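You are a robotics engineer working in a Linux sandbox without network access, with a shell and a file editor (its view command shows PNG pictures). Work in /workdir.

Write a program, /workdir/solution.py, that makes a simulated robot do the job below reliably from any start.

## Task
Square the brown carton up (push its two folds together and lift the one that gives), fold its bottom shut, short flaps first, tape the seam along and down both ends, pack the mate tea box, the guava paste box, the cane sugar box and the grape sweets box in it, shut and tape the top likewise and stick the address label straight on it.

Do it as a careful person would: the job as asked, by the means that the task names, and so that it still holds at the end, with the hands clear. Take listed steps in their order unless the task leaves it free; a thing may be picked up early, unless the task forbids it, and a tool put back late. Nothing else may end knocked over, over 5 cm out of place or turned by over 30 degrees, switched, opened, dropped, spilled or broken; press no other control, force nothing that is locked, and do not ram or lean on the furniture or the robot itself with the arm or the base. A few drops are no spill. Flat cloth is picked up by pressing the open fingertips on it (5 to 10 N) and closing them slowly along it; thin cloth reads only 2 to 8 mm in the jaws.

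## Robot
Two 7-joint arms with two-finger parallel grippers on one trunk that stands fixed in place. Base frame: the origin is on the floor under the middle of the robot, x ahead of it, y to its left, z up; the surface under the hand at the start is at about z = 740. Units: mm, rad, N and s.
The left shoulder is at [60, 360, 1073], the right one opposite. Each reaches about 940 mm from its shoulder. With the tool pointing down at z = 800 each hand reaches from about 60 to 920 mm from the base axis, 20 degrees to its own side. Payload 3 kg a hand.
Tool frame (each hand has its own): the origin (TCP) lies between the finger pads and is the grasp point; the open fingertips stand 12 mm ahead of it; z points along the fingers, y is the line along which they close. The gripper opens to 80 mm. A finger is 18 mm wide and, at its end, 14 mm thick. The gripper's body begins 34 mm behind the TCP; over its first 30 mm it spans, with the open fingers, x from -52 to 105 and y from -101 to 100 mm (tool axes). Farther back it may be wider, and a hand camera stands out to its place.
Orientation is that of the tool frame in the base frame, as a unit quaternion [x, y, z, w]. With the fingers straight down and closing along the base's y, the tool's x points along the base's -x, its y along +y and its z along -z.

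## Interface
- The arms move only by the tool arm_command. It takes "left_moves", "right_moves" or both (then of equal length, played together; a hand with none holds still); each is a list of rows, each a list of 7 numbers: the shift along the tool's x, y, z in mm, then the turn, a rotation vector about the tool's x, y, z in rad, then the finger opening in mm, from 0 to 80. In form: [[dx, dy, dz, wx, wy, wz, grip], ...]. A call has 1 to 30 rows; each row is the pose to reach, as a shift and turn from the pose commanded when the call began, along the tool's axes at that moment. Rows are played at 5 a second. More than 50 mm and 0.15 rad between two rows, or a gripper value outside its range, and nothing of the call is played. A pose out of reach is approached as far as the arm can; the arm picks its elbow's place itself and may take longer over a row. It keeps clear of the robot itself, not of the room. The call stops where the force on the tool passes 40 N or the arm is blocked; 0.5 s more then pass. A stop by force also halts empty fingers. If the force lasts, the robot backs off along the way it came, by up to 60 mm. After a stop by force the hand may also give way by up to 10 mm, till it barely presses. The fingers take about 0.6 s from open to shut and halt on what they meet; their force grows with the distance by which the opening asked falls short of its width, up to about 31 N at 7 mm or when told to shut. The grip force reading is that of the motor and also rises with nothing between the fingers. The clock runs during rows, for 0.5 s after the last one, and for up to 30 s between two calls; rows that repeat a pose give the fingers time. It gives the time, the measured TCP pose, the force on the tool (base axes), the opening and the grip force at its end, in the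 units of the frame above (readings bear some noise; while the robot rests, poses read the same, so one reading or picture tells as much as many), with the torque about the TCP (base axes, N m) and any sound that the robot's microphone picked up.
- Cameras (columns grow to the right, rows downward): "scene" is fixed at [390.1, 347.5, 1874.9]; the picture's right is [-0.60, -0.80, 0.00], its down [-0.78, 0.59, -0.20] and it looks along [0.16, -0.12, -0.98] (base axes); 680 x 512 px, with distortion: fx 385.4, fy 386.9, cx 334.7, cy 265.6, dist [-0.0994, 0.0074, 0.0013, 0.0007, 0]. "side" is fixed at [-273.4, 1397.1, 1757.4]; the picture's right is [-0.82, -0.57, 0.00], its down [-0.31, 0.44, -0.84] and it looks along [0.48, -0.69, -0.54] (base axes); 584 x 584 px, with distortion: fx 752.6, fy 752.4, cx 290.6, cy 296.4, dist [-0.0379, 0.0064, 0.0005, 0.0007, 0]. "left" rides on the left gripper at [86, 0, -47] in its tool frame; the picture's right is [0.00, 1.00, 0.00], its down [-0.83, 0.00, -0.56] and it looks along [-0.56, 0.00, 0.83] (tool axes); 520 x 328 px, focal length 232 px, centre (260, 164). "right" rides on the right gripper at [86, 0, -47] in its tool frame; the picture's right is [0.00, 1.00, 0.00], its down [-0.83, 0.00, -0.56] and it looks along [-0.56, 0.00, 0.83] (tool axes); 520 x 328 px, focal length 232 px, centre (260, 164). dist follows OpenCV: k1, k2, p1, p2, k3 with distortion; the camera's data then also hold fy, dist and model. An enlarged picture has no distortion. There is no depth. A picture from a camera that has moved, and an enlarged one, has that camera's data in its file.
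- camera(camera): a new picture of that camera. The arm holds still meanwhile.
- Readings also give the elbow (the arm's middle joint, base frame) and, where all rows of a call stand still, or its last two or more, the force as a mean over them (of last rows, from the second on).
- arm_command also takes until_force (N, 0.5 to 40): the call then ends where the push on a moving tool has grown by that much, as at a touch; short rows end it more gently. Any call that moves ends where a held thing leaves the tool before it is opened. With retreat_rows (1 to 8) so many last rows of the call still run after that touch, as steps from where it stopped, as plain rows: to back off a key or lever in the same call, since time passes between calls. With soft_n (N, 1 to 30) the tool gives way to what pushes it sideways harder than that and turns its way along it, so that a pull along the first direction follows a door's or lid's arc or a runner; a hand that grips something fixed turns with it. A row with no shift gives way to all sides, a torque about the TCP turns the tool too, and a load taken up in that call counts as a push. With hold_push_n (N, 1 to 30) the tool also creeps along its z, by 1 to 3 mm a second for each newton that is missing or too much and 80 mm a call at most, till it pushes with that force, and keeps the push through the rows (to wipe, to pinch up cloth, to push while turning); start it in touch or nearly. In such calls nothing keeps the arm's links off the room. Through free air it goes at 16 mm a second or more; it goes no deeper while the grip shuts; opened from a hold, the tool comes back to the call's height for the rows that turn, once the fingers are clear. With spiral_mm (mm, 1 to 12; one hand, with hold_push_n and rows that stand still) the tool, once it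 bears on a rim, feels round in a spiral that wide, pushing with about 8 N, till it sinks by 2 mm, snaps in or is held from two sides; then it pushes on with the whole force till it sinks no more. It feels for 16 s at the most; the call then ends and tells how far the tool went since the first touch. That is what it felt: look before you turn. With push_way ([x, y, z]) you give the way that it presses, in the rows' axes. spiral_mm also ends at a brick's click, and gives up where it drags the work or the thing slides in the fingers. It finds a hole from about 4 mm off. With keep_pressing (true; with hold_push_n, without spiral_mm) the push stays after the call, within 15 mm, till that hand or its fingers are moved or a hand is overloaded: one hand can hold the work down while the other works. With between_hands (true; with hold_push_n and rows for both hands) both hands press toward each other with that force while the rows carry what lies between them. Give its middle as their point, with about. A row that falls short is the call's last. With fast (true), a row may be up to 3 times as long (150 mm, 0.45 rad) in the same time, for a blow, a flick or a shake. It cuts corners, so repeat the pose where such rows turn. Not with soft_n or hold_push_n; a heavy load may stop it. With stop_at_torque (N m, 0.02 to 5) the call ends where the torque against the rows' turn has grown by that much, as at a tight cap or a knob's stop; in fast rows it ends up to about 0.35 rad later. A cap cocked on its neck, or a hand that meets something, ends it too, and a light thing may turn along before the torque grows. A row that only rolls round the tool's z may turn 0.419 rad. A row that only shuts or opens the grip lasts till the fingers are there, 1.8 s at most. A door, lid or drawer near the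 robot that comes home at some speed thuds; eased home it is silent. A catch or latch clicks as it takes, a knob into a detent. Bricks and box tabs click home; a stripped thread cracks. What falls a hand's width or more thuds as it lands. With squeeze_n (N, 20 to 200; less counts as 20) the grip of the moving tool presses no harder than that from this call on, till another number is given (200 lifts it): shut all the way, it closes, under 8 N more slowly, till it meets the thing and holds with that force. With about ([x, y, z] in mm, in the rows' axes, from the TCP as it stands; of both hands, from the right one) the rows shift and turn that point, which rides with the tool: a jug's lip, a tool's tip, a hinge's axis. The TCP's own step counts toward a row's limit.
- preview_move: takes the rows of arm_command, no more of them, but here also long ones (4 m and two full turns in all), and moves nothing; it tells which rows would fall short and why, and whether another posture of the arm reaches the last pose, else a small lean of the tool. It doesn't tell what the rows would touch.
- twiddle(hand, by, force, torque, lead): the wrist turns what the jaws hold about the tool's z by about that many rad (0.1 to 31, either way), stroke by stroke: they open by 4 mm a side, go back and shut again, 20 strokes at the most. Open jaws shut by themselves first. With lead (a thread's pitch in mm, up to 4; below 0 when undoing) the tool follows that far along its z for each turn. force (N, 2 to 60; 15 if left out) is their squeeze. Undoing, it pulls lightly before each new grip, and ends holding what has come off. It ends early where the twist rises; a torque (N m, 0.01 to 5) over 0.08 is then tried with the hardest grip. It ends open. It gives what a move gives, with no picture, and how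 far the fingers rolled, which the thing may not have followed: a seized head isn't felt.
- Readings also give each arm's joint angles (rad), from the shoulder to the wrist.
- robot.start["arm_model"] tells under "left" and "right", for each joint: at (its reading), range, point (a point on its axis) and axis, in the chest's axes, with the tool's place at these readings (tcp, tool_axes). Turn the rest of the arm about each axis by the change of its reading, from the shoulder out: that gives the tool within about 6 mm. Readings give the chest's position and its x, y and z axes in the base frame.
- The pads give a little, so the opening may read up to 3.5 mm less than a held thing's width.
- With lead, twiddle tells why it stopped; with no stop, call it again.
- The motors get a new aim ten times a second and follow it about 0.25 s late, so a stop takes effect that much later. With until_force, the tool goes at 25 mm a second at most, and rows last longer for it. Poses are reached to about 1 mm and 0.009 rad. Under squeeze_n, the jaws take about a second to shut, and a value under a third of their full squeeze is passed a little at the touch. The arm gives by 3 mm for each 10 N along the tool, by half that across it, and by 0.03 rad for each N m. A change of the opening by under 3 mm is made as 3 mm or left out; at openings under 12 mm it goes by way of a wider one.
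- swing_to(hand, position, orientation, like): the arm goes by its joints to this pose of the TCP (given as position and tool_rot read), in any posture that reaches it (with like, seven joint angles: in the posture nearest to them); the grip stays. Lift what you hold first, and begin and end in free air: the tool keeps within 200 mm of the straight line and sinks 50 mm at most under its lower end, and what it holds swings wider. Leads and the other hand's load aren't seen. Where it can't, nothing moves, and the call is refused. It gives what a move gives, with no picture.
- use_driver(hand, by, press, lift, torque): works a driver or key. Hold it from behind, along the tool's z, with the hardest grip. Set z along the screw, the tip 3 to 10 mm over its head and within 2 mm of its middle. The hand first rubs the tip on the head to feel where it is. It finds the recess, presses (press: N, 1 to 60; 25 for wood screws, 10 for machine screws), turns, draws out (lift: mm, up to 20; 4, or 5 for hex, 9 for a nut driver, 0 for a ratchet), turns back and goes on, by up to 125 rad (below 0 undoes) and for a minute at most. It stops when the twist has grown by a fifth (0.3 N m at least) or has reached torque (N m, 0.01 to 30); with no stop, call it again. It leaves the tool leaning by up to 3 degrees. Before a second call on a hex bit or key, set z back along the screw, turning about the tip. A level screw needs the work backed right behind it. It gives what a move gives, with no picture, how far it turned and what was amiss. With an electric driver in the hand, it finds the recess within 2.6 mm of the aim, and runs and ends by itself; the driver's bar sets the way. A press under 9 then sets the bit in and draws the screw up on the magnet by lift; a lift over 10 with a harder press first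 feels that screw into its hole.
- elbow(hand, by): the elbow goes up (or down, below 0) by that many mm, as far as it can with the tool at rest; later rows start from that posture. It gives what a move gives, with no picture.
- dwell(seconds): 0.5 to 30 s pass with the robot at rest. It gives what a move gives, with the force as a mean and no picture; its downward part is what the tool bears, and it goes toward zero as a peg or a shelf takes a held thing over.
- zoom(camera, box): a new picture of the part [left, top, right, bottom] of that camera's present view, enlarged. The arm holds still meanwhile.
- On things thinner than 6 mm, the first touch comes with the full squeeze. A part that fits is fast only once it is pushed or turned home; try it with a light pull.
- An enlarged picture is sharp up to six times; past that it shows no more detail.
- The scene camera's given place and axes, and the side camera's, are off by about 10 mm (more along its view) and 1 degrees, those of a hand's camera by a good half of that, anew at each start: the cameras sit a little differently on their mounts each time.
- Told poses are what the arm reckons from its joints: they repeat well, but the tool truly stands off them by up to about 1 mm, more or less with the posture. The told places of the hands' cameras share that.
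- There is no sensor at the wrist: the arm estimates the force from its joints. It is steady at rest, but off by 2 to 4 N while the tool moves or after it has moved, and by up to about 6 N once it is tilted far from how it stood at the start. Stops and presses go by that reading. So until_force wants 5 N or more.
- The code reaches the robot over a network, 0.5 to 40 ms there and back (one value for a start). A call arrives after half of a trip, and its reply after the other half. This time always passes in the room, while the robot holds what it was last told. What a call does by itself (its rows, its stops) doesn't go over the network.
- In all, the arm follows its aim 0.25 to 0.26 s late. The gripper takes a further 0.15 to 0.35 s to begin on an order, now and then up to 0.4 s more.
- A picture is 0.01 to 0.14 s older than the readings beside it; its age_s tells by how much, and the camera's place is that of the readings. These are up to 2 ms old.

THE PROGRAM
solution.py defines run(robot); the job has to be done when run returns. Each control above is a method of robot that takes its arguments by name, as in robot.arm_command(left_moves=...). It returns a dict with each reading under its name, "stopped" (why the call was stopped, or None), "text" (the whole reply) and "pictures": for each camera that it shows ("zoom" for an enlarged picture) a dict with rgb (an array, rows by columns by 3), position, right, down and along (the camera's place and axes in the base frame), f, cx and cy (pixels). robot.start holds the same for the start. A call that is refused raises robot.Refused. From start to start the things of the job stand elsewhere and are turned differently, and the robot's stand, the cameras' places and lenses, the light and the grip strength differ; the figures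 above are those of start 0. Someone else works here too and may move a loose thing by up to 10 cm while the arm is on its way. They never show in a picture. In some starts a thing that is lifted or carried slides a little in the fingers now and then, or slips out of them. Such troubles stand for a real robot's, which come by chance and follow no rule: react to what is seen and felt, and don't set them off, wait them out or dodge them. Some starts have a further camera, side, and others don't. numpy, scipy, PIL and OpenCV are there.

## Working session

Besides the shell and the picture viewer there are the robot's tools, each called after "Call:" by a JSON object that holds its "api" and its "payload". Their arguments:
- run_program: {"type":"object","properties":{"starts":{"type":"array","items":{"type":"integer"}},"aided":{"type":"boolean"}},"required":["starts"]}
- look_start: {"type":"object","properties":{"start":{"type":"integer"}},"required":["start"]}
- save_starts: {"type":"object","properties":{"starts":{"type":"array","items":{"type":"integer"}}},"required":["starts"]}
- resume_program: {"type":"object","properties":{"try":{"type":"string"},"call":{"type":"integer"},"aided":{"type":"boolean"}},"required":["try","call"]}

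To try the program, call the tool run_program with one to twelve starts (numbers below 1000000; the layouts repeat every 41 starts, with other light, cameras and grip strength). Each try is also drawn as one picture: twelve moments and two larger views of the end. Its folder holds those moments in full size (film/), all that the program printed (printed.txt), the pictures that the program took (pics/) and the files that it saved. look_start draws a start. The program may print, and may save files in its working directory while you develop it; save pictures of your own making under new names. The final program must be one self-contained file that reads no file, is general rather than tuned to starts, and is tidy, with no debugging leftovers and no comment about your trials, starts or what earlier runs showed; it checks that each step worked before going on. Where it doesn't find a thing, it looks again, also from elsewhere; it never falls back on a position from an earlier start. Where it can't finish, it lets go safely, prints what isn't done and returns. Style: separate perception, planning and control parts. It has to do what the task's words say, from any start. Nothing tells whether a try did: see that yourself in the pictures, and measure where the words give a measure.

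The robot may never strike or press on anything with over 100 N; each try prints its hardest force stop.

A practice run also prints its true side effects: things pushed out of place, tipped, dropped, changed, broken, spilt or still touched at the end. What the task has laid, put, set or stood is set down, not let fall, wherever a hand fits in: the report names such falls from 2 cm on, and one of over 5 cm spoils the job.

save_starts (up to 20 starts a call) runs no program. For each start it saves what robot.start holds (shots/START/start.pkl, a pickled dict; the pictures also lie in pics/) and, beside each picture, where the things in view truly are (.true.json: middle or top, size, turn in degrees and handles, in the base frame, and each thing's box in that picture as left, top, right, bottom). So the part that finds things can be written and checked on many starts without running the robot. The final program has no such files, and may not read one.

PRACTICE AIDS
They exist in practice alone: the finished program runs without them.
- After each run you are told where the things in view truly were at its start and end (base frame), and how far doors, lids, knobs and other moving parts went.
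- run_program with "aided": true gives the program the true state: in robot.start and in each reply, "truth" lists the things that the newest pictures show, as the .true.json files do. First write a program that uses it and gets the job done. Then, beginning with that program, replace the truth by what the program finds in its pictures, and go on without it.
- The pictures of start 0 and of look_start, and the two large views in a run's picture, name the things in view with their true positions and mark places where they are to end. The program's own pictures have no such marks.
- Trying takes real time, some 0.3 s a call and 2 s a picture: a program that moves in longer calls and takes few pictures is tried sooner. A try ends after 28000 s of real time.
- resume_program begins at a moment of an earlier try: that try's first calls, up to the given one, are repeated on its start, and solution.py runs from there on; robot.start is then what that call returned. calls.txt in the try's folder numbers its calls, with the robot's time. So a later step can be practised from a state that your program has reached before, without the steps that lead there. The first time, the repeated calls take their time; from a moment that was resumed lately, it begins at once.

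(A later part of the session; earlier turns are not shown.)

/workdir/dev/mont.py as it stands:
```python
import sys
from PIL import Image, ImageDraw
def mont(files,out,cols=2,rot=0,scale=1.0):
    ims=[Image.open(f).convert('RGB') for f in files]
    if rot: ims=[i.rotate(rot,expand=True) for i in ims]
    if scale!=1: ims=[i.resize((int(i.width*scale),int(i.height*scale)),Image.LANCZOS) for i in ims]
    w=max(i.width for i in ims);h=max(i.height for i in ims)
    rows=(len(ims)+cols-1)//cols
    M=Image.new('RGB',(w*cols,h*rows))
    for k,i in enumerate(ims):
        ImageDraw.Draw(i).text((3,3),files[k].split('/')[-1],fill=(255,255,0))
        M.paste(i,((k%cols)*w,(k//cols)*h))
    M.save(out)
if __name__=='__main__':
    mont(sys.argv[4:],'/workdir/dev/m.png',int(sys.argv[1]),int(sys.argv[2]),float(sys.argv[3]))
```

View /workdir/dev/m.png

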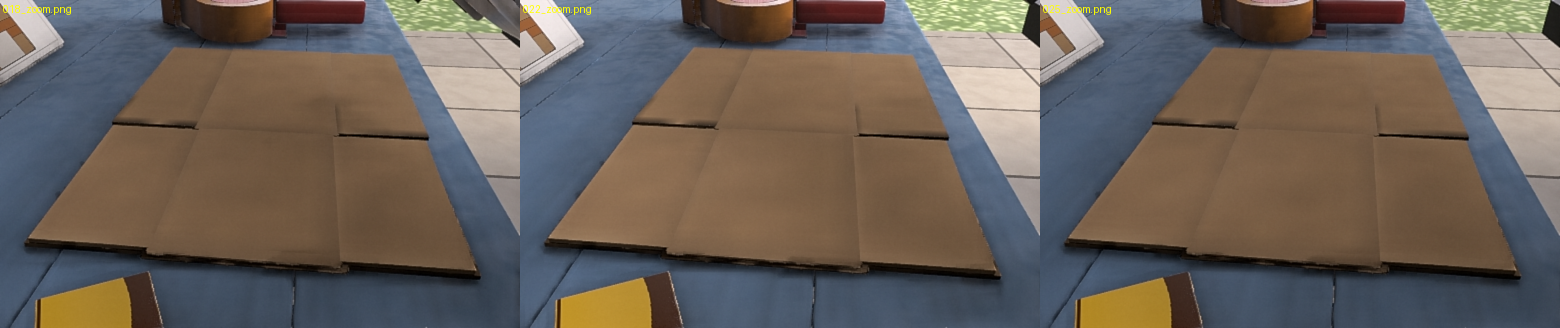

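```bash
cd /workdir; ls; ls runs; cat dev/lib.py; cat dev/gun.py; cat dev/sq.py; cat dev/e1.py
```

```text
__pycache__
dev
pics
runs
shots
solution.py
start0
004_start0
005_start0
006_start0
007_start0
008_start0
009_start0
010_start0
011_start0
011_start1
012_start0
013_start0
014_start0
015_start0
import numpy as np, time, json, pickle
import cv2
from scipy.spatial.transform import Rotation as Rot, Slerp
np.set_printoptions(precision=1,suppress=True,linewidth=200)
V=lambda *a: np.array(a,float)
def unit(v): v=np.asarray(v,float); return v/np.linalg.norm(v)
def T(R=None,p=(0,0,0)):
    M=np.eye(4)
    if R is not None: M[:3,:3]=R
    M[:3,3]=p; return M
def rot(ax,deg): return Rot.from_rotvec(unit(ax)*np.radians(deg)).as_matrix()
Rx=lambda d:rot((1,0,0),d); Ry=lambda d:rot((0,1,0),d); Rz=lambda d:rot((0,0,1),d)
DOWN=np.diag([-1.,1,-1])
def axes(z,y=None,x=None):
    z=unit(z)
    if y is not None:
        y=unit(y-z*np.dot(y,z)); x=np.cross(y,z)
    else:
        x=unit(x-z*np.dot(x,z)); y=np.cross(z,x)
    return np.c_[x,y,z]
def inv(M): return T(M[:3,:3].T,-M[:3,:3].T@M[:3,3])
def app(M,p): return np.asarray(p,float)@M[:3,:3].T+M[:3,3]
def shift(M,d): N=M.copy(); N[:3,3]+=d; return N
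def local(M,d): return M@T(None,d)
def about(M,pt,ax,deg):
    R=rot(ax,deg); pt=np.asarray(pt,float); return T(R,pt-R@pt)@M
def blend(A,B,s):
    w=Rot.from_matrix(A[:3,:3].T@B[:3,:3]).as_rotvec()
    return T(A[:3,:3]@Rot.from_rotvec(w*s).as_matrix(),A[:3,3]+(B[:3,3]-A[:3,3])*s)
def gap(A,B): return np.linalg.norm(A[:3,3]-B[:3,3]),Rot.from_matrix(A[:3,:3].T@B[:3,:3]).magnitude()
CAM_P=V(86,0,-47); CAM_R=np.c_[V(0,1,0),V(-.8271,0,-.562),V(-.562,0,.8271)]
def look_pose(target,along,dist,down=(1,0,0)):
    a=unit(along); d=unit(np.asarray(down,float)-a*np.dot(down,a)); r=np.cross(d,a)
    R=np.c_[r,d,a]@CAM_R.T; R=Rot.from_matrix(R).as_matrix()
    return T(R,np.asarray(target,float)-a*dist-R@CAM_P)
HANDS=('left','right')
class Bot:
    def __init__(s,robot):
        s.r=robot; s.last=robot.start; s.truth={}; s.n=0
        s.cmd={h:s.pose(h) for h in HANDS}; s.grip={h:float(min(80,max(0,s.last[h+'_grip_width']))) for h in HANDS}
        s.note(robot.start)
    def note(s,r):
        if 'truth' in r:
            t=r['truth']; t=t['things'] if isinstance(t,dict) else t
            s.fresh={o['name']:o for o in t}; s.truth.update(s.fresh)
        if 'left_position' in r: s.last=r
        return r
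    def call(s,name,**k):
        s.n+=1
        return s.note(getattr(s.r,name)(**k))
    def pose(s,h): return T(Rot.from_quat(s.last[h+'_tool_rot']).as_matrix(),s.last[h+'_position'])
    def force(s,h): return np.array(s.last[h+'_contact_force'])
    def width(s,h): return s.last[h+'_grip_width']
    def joints(s,h): return np.array(s.last[h+'_joint angles'])
    def show(s,tag=''):
        r=s.last
        extra=[l for l in r['text'].split('\n') if not l.startswith(('stops so far','stopped in','clock','left_','right_','chest','left joints','right joints'))]
        print('#%d %s t=%.0f'%(s.n,tag,r['clock']),' | '.join('%s p=%s F=%s w=%.1f'%(h[0],s.pose(h)[:3,3],s.force(h),s.width(h)) for h in HANDS),r['stopped'] or '',extra or '')
    def swing(s,h,P,like=None):
        k={} if like is None else dict(like=[float(v) for v in like])
        r=s.call('swing_to',hand=h,position=P[:3,3].tolist(),orientation=Rot.from_matrix(P[:3,:3]).as_quat().tolist(),**k)
        s.cmd[h]=s.pose(h) if r['stopped'] else P.copy()
        return r
    def go(s,left=None,right=None,gl=None,gr=None,step=30,turn=0.12,hold=0,**opt):
        """left/right: pose or list of poses (equal length), played together"""
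        P={h:(None if p is None else [p] if isinstance(p,np.ndarray) else list(p)) for h,p in (('left',left),('right',right))}
        for h,g in (('left',gl),('right',gr)):
            if g is not None:
                s.grip[h]=g
        n=max([len(p) for p in P.values() if p] or [1])
        for h,g in (('left',gl),('right',gr)):
            if g is not None and P[h] is None: P[h]=[s.cmd[h]]*n
        P={h:p for h,p in P.items() if p}
        rows={h:[] for h in P}; prev={h:s.cmd[h] for h in P}
        for i in range(n):
            m=max(1,int(np.ceil(max(max(gap(prev[h],P[h][i])[0]/step,gap(prev[h],P[h][i])[1]/turn) for h in P)-1e-6)))
            for h in P:
                rows[h]+=[blend(prev[h],P[h][i],(j+1)/m) for j in range(m)]; prev[h]=P[h][i]
        for h in P: rows[h]+=[rows[h][-1]]*hold
        N=len(next(iter(rows.values()))); k=int(np.ceil(N/30)); size=int(np.ceil(N/k))
        for a in range(0,N,size):
            args={}
            for h in P:
                I=inv(s.cmd[h]); out=[]
                for Q in rows[h][a:a+size]:
                    D=I@Q; out.append([*map(float,D[:3,3]),*map(float,Rot.from_matrix(D[:3,:3]).as_rotvec()),float(s.grip[h])])
                args[h+'_moves']=out
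            r=s.call('arm_command',**args,**opt)
            soft=any(k in opt for k in('soft_n','hold_push_n'))
            for h in P: s.cmd[h]=s.pose(h) if (r['stopped'] or soft) else rows[h][a:a+size][-1]
            if r['stopped']: break
        return r
    def move(s,h,P=None,g=None,**k):
        return s.go(**{h:P,'g'+h[0]:g},**k)
    def pic(s,c): return s.call('camera',camera=c)['pictures'][c]
    def zoom(s,c,box): return s.call('zoom',camera=c,box=[int(v) for v in box])['pictures']['zoom']
    def zoom_at(s,c,pt,half):
        cam=s.r.start['pictures'][c] if c in s.r.start.get('pictures',{}) else None
        if cam is None: cam=s.__dict__.setdefault('_cams',{}).get(c) or s.pic(c); s._cams[c]=cam
        d=np.asarray(pt,float)-cam['position']; z=d@cam['along']
        u=cam['cx']+cam['f']*(d@cam['right'])/z; v=cam['cy']+cam['f']*(d@cam['down'])/z
        H,W=cam['rgb'].shape[:2]; a=half*cam['f']/z; b=a*H/W
        return s.zoom(c,[max(0,u-a),max(0,v-b),min(W,u+a),min(H,v+b)])
    def carton(s,tag=''):
        t=s.fresh; c=t.get('brown carton')
        d={''.join(w[0] for w in k.replace('brown carton ','').replace(' flap','').split()):v['now'] for k,v in sorted(t.items()) if 'now' in v}
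        print('  ',tag,'carton',c and '%s yaw %s tilt %s'%(c['centre'],c['yaw'],c['tilt']),' '.join('%s=%.1f'%kv for kv in d.items()))
def tip(R,p): return T(R,np.asarray(p,float)-R[:,2]*10)
ROLLER=V(235,-33,0)
def gunpose(t,roller,th):
    t=unit(t); n=V(0,0,-1); gz=np.cross(t,n); a=np.radians(th)
    gx=n*np.cos(a)+t*np.sin(a); R=np.c_[gx,np.cross(gz,gx),gz]
    return T(R,np.asarray(roller,float)-R@ROLLER)
GRASP=T(DOWN,(55,0,13))
def gunline(b,tag=''):
    g=b.truth['red tape gun']; print('   gun',tag,g['centre'],g['yaw'],g['tilt'],g['handles'],'M',b.last['right_moment'],'gf',b.last['right_grip_force'])
def takegun(b):
    g=b.truth['red tape gun']; G=T(Rz(g['yaw']),g['handles'][0]); P=G@GRASP
    b.move('right',shift(P,V(0,0,100)),g=45); b.move('right',P,hold=1); b.show()
    b.move('right',g=0,hold=3); b.show(); gunline(b)
    b.move('right',shift(P,V(0,0,40)),step=10,hold=2); b.show(); gunline(b)
    b.move('right',shift(P,V(0,0,250)),hold=2); b.show(); gunline(b)
    return P
def square(b,last=105):
    R0=Rz(-90)@DOWN; RR0=Rz(90)@DOWN
    c=b.truth['brown carton']; X,Y=c['centre'][:2]
    b.go(left=T(R0,(X-25,Y+135,900)),right=T(R0,(X-25,Y-280,900)),gl=30,gr=30); b.pic('scene')
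    def fin(t,side,y,z,below=0):
        R=Rx(-t)@R0
        return tip(R,V(X-25,y,z)+side*9*R[:,0]+below*R[:,2])
    b.go(left=fin(4.5,1,Y+116,743),right=fin(4.5,-1,Y-266,742),hold=1,step=20)
    pre=0
    def place(th,lift,tl,tr,pre,below):
        s,c=np.sin(np.radians(th)),np.cos(np.radians(th))
        H=V(Y-110,744); a=np.radians(lift); h=np.radians(th/2)
        L=H+220*V(np.cos(a),np.sin(a)); R=H+150*V(-np.cos(np.radians(th)-a),np.sin(np.radians(th)-a))
        u=unit(L-R); L=L+u*(3.6*np.sin(h)-pre); R=R-u*(3.6*np.sin(h)-pre)
        return fin(tl,1,L[0],L[1],below[0]),fin(tr,-1,R[0],R[1],below[1])
    def force():
        u=unit(b.pose('left')[:3,3]-b.pose('right')[:3,3]); return (b.force('left')-b.force('right'))@u/2
    for F,n in ((12,1),(28,1),(32,1)):
        pre+=(F-force())*.45
        l,r=place(2,0,4.5,4.5,pre,(1,7)); b.go(left=l,right=r,hold=1,step=4); print(force())
    for th,lift,tl,tr,F in ((6,0,4.5,4.5,32),(12,0,5,5,28),(20,2,6,5,22),(30,6,8,4,18),(45,14,10,2,14),(60,22,14,0,12),(75,28,18,0,12),(90,34,20,0,12),(105,39,22,0,12)):
        if th>last: break
        pre+=(F-force())*.45
        l,r=place(th,lift,tl,tr,pre,(min(10,1+max(0,lift)*2),7+min(3,lift))); b.go(left=l,right=r,hold=1,step=12); print(th,'F %.1f pre %.1f'%(force(),pre),b.force('left'),b.force('right'),b.last['stopped']); b.carton()
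    return place
def run(robot):
    b=Bot(robot)
    b.swing('left',look_pose((570,190,770),(0.1,-1,-.6),330,down=(0,0,1)))
    takegun(b)
    t=V(-1,0,0); Y=190
    H=lambda x,z,th: gunpose(t,(x,Y,z),th)@GRASP
    b.swing('right',H(620,850,-30),like=[-0.46,0.42,0.87,1.92,1.54,1.09,0.89])
    for th,x0,x1 in ((-40,600,500),):
        b.move('right',H(x0,800,th)); b.move('right',H(x0,768,th),step=10,hold=1)
        b.move('right',H(x0,755,th),step=3,hold=2); b.show(th); gunline(b)
        for x in (580,560,540,520,500,480):
            b.move('right',H(x,755,th),step=8,hold=0); b.show(x); b.carton()
            if x in (540,480): b.zoom('left',[130,82,390,246])
        b.move('right',H(480,790,th),step=8,hold=2); b.show(); b.carton()
        b.zoom('left',[130,82,390,246])
```

View /workdir/start0/pics/000_scene.png

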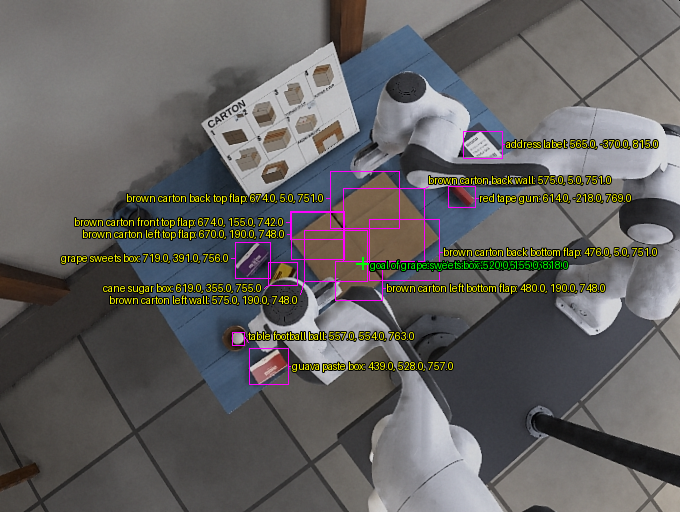

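View /workdir/start0/pics/000_side.png

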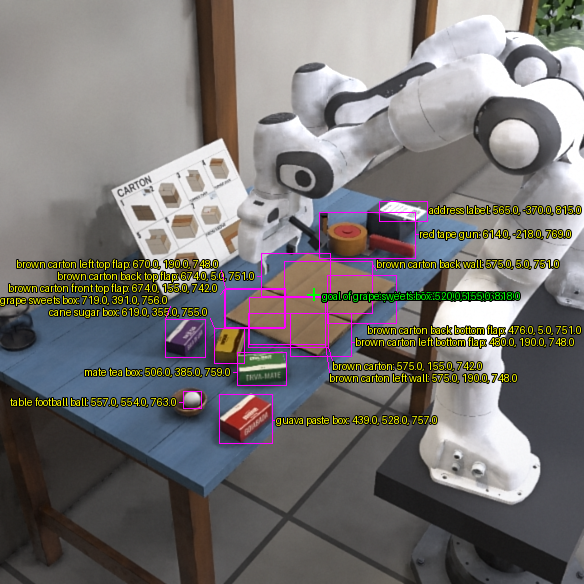

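```bash
cd /workdir; for d in runs/*; do echo $d $(ls $d/pics 2>/dev/null | grep -c png); done; ls runs/004_start0/pics | grep png | head -50; ls dev; cat shots/0/pics/*scene*.true.json | head -80
```

```text
runs/004_start0 15
runs/005_start0 12
runs/006_start0 9
runs/007_start0 10
runs/008_start0 9
runs/009_start0 5
runs/010_start0 10
runs/011_start0 5
runs/011_start1 5
runs/012_start0 7
runs/013_start0 8
runs/014_start0 8
runs/015_start0 7
000_left.png
000_right.png
000_scene.png
000_side.png
001_zoom.png
003_right.png
004_zoom.png
005_zoom.png
006_zoom.png
007_zoom.png
008_zoom.png
010_right.png
011_zoom.png
013_right.png
014_zoom.png
build.sh
e1.py
gun.py
kin.py
lib.py
m.png
m0.png
m1.png
mont.py
pr.sh
sq.py
summ.py
summ2.py
t1.py
viz.py
{"time_s": 0.0, "things": [{"name": "brown carton", "centre": [575.0, 155.0, 742.0], "size": [220.0, 121.0, 4.0], "yaw": -90.0, "tilt": 0, "foot_top_z": [740.0, 743.0]}, {"name": "mate tea box", "centre": [506.0, 385.0, 759.0], "size": [100.0, 56.0, 38.0], "yaw": -136.0, "tilt": 0, "foot_top_z": [740.0, 778.0]}, {"name": "brown carton inside", "top": [520.0, 155.0, 818.0], "size": [208.0, 138.0], "yaw": -90.0}, {"name": "guava paste box", "centre": [439.0, 528.0, 757.0], "size": [95.0, 54.0, 34.0], "yaw": 87.0, "tilt": 0, "foot_top_z": [740.0, 774.0], "box": [249, 348, 288, 384]}, {"name": "cane sugar box", "centre": [619.0, 355.0, 755.0], "size": [90.0, 52.0, 30.0], "yaw": -63.0, "tilt": 0, "foot_top_z": [740.0, 770.0], "box": [268, 262, 297, 285]}, {"name": "grape sweets box", "centre": [719.0, 391.0, 756.0], "size": [95.0, 50.0, 32.0], "yaw": 103.0, "tilt": 0, "foot_top_z": [740.0, 772.0], "box": [235, 242, 270, 278]}, {"name": "address label", "centre": [565.0, -370.0, 815.0], "size": [76.0, 114.0, 0.0], "yaw": -90.0, "tilt": 0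, "foot_top_z": [814.0, 816.0], "box": [463, 131, 502, 158]}, {"name": "brown carton back top flap", "centre": [674.0, 5.0, 751.0], "handles": [[704.0, 5.0, 751.0]], "moves": "turns", "axis": [0.0, 1.0, 0.0], "pivot": [636.0, 5.0, 751.0], "now": 0.0, "shut_open": [90.0, 0.0], "box": [330, 171, 399, 228]}, {"name": "brown carton back wall", "centre": [575.0, 5.0, 751.0], "moves": "turns", "axis": [-1.0, 0.0, 0.0], "pivot": [575.0, -105.0, 749.0], "now": 178.0, "shut_open": [90.0, 0.0], "box": [343, 188, 424, 261]}, {"name": "red tape gun", "centre": [614.0, -218.0, 769.0], "size": [307.0, 125.0, 58.0], "yaw": 5.0, "tilt": 0, "foot_top_z": [740.0, 798.0], "handles": [[522.0, -243.0, 769.0]], "box": [448, 186, 475, 207]}, {"name": "brown carton back bottom flap", "centre": [476.0, 5.0, 751.0], "handles": [[446.0, -31.0, 751.0]], "moves": "turns", "axis": [0.0, -1.0, 0.0], "pivot": [514.0, 5.0, 751.0], "now": 0.0, "shut_open": [90.0, 0.0], "box": [369, 219, 439, 280]}, {"name": "brown carton front top flap", "centre": [674.0, 155.0, 742.0], "handles": [[704.0, 155.0, 742.0]], "moves": "turns", "axis": [0.0, -1.0, 0.0], "pivot": [636.0, 155.0, 742.0], "now": 0.0, "shut_open": [90.0, 0.0], "box": [290, 211, 344, 239]}, {"name": "brown carton left top flap", "centre": [670.0, 190.0, 748.0], "handles": [[700.0, 190.0, 748.0]], "moves": "turns", "axis": [0.0, 1.0, -0.03], "pivot": [632.0, 190.0, 748.0], "now": 0.0, "shut_open": [90.0, 0.0], "box": [291, 212, 344, 259]}, {"name": "brown carton left bottom flap", "centre": [480.0, 190.0, 748.0], "handles": [[450.0, 166.0, 749.0]], "moves": "turns", "axis": [0.0, -1.0, 0.03], "pivot": [518.0, 190.0, 748.0], "now": 0.0, "shut_open": [90.0, 0.0], "box": [335, 261, 382, 300]}, {"name": "table football ball", "centre": [557.0, 554.0, 763.0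], "size": [33.0, 33.0, 34.0], "yaw": -176.0, "tilt": 45, "foot_top_z": [734.0, 792.0], "box": [232, 332, 244, 345]}, {"name": "brown carton left wall", "centre": [575.0, 190.0, 748.0], "moves": "turns", "axis": [-1.0, 0.0, 0.0], "pivot": [575.0, 115.0, 749.0], "now": 2.0, "shut_open": [90.0, 0.0], "box": [304, 230, 367, 281]}]}
```

```bash
cd /workdir; python3 dev/mont.py 2 0 1.3 runs/004_start0/pics/00{4,5,6,7}_zoom.png; cp dev/m.png dev/m0.png; python3 dev/mont.py 2 0 1.3 runs/004_start0/pics/{008,011,014}_zoom.png runs/004_start0/pics/013_right.png
```

```text
(no output)
```

View /workdir/dev/m0.png

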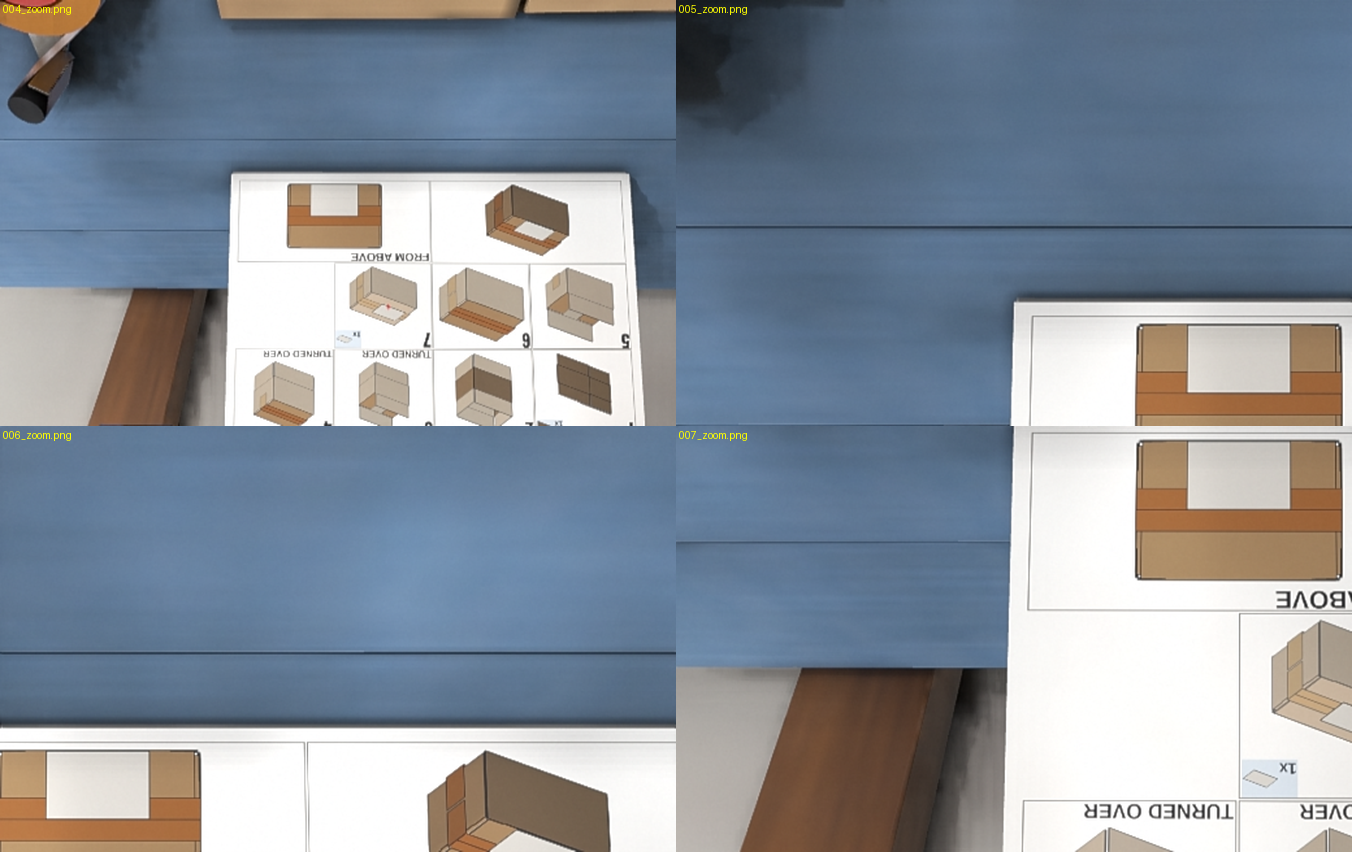

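View /workdir/dev/m.png

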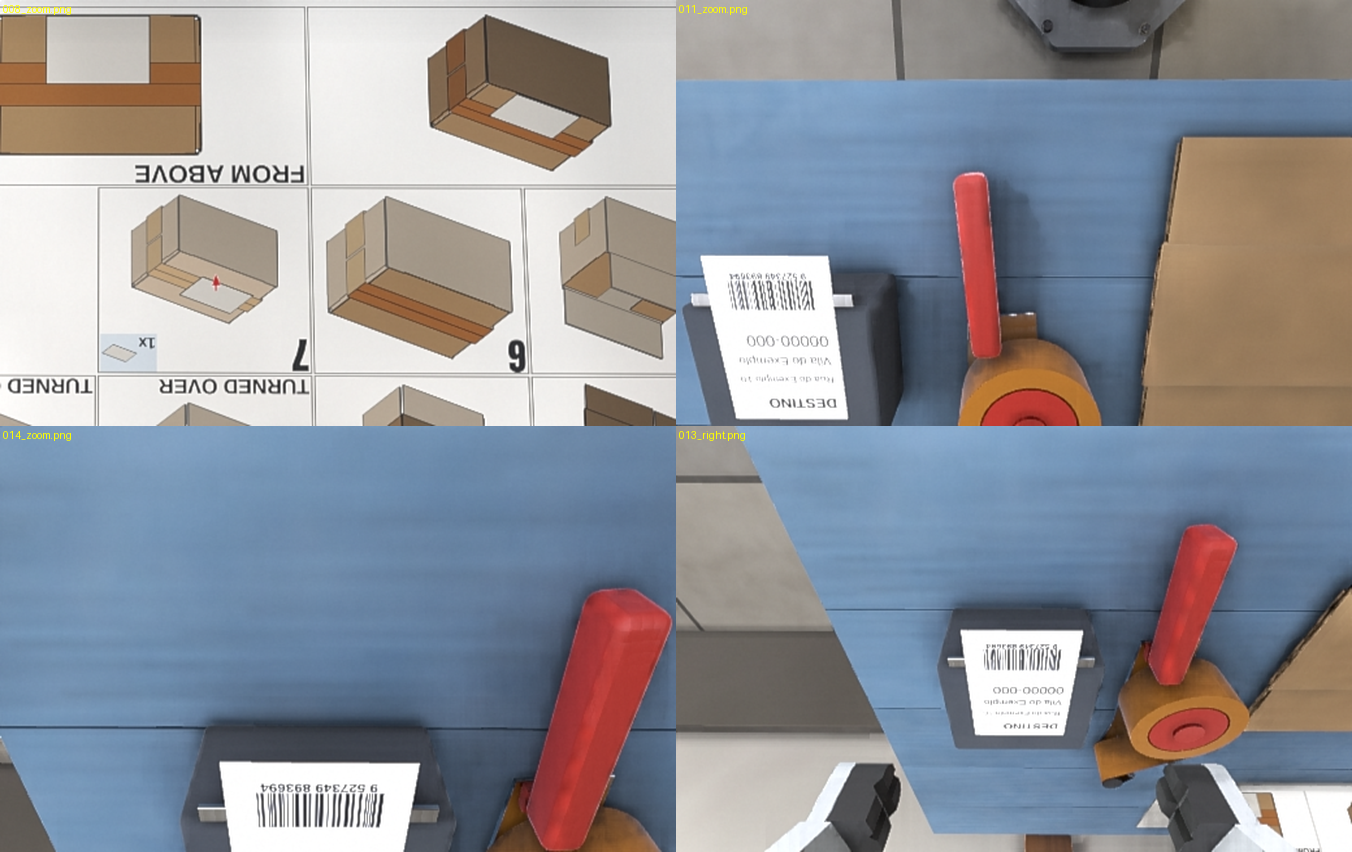

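```bash
cd /workdir; ls runs/005_start0/pics runs/006_start0/pics runs/014_start0/pics | grep png; python3 dev/mont.py 3 180 0.9 $(ls runs/005_start0/pics/*.png | tail -8)
```

```text
000_left.png
000_right.png
000_scene.png
000_side.png
006_zoom.png
011_zoom.png
016_zoom.png
021_zoom.png
026_zoom.png
030_zoom.png
035_zoom.png
040_zoom.png
000_left.png
000_right.png
000_scene.png
000_side.png
006_zoom.png
011_zoom.png
015_zoom.png
020_zoom.png
025_zoom.png
000_left.png
000_right.png
000_scene.png
000_side.png
018_zoom.png
027_zoom.png
036_zoom.png
045_zoom.png
```

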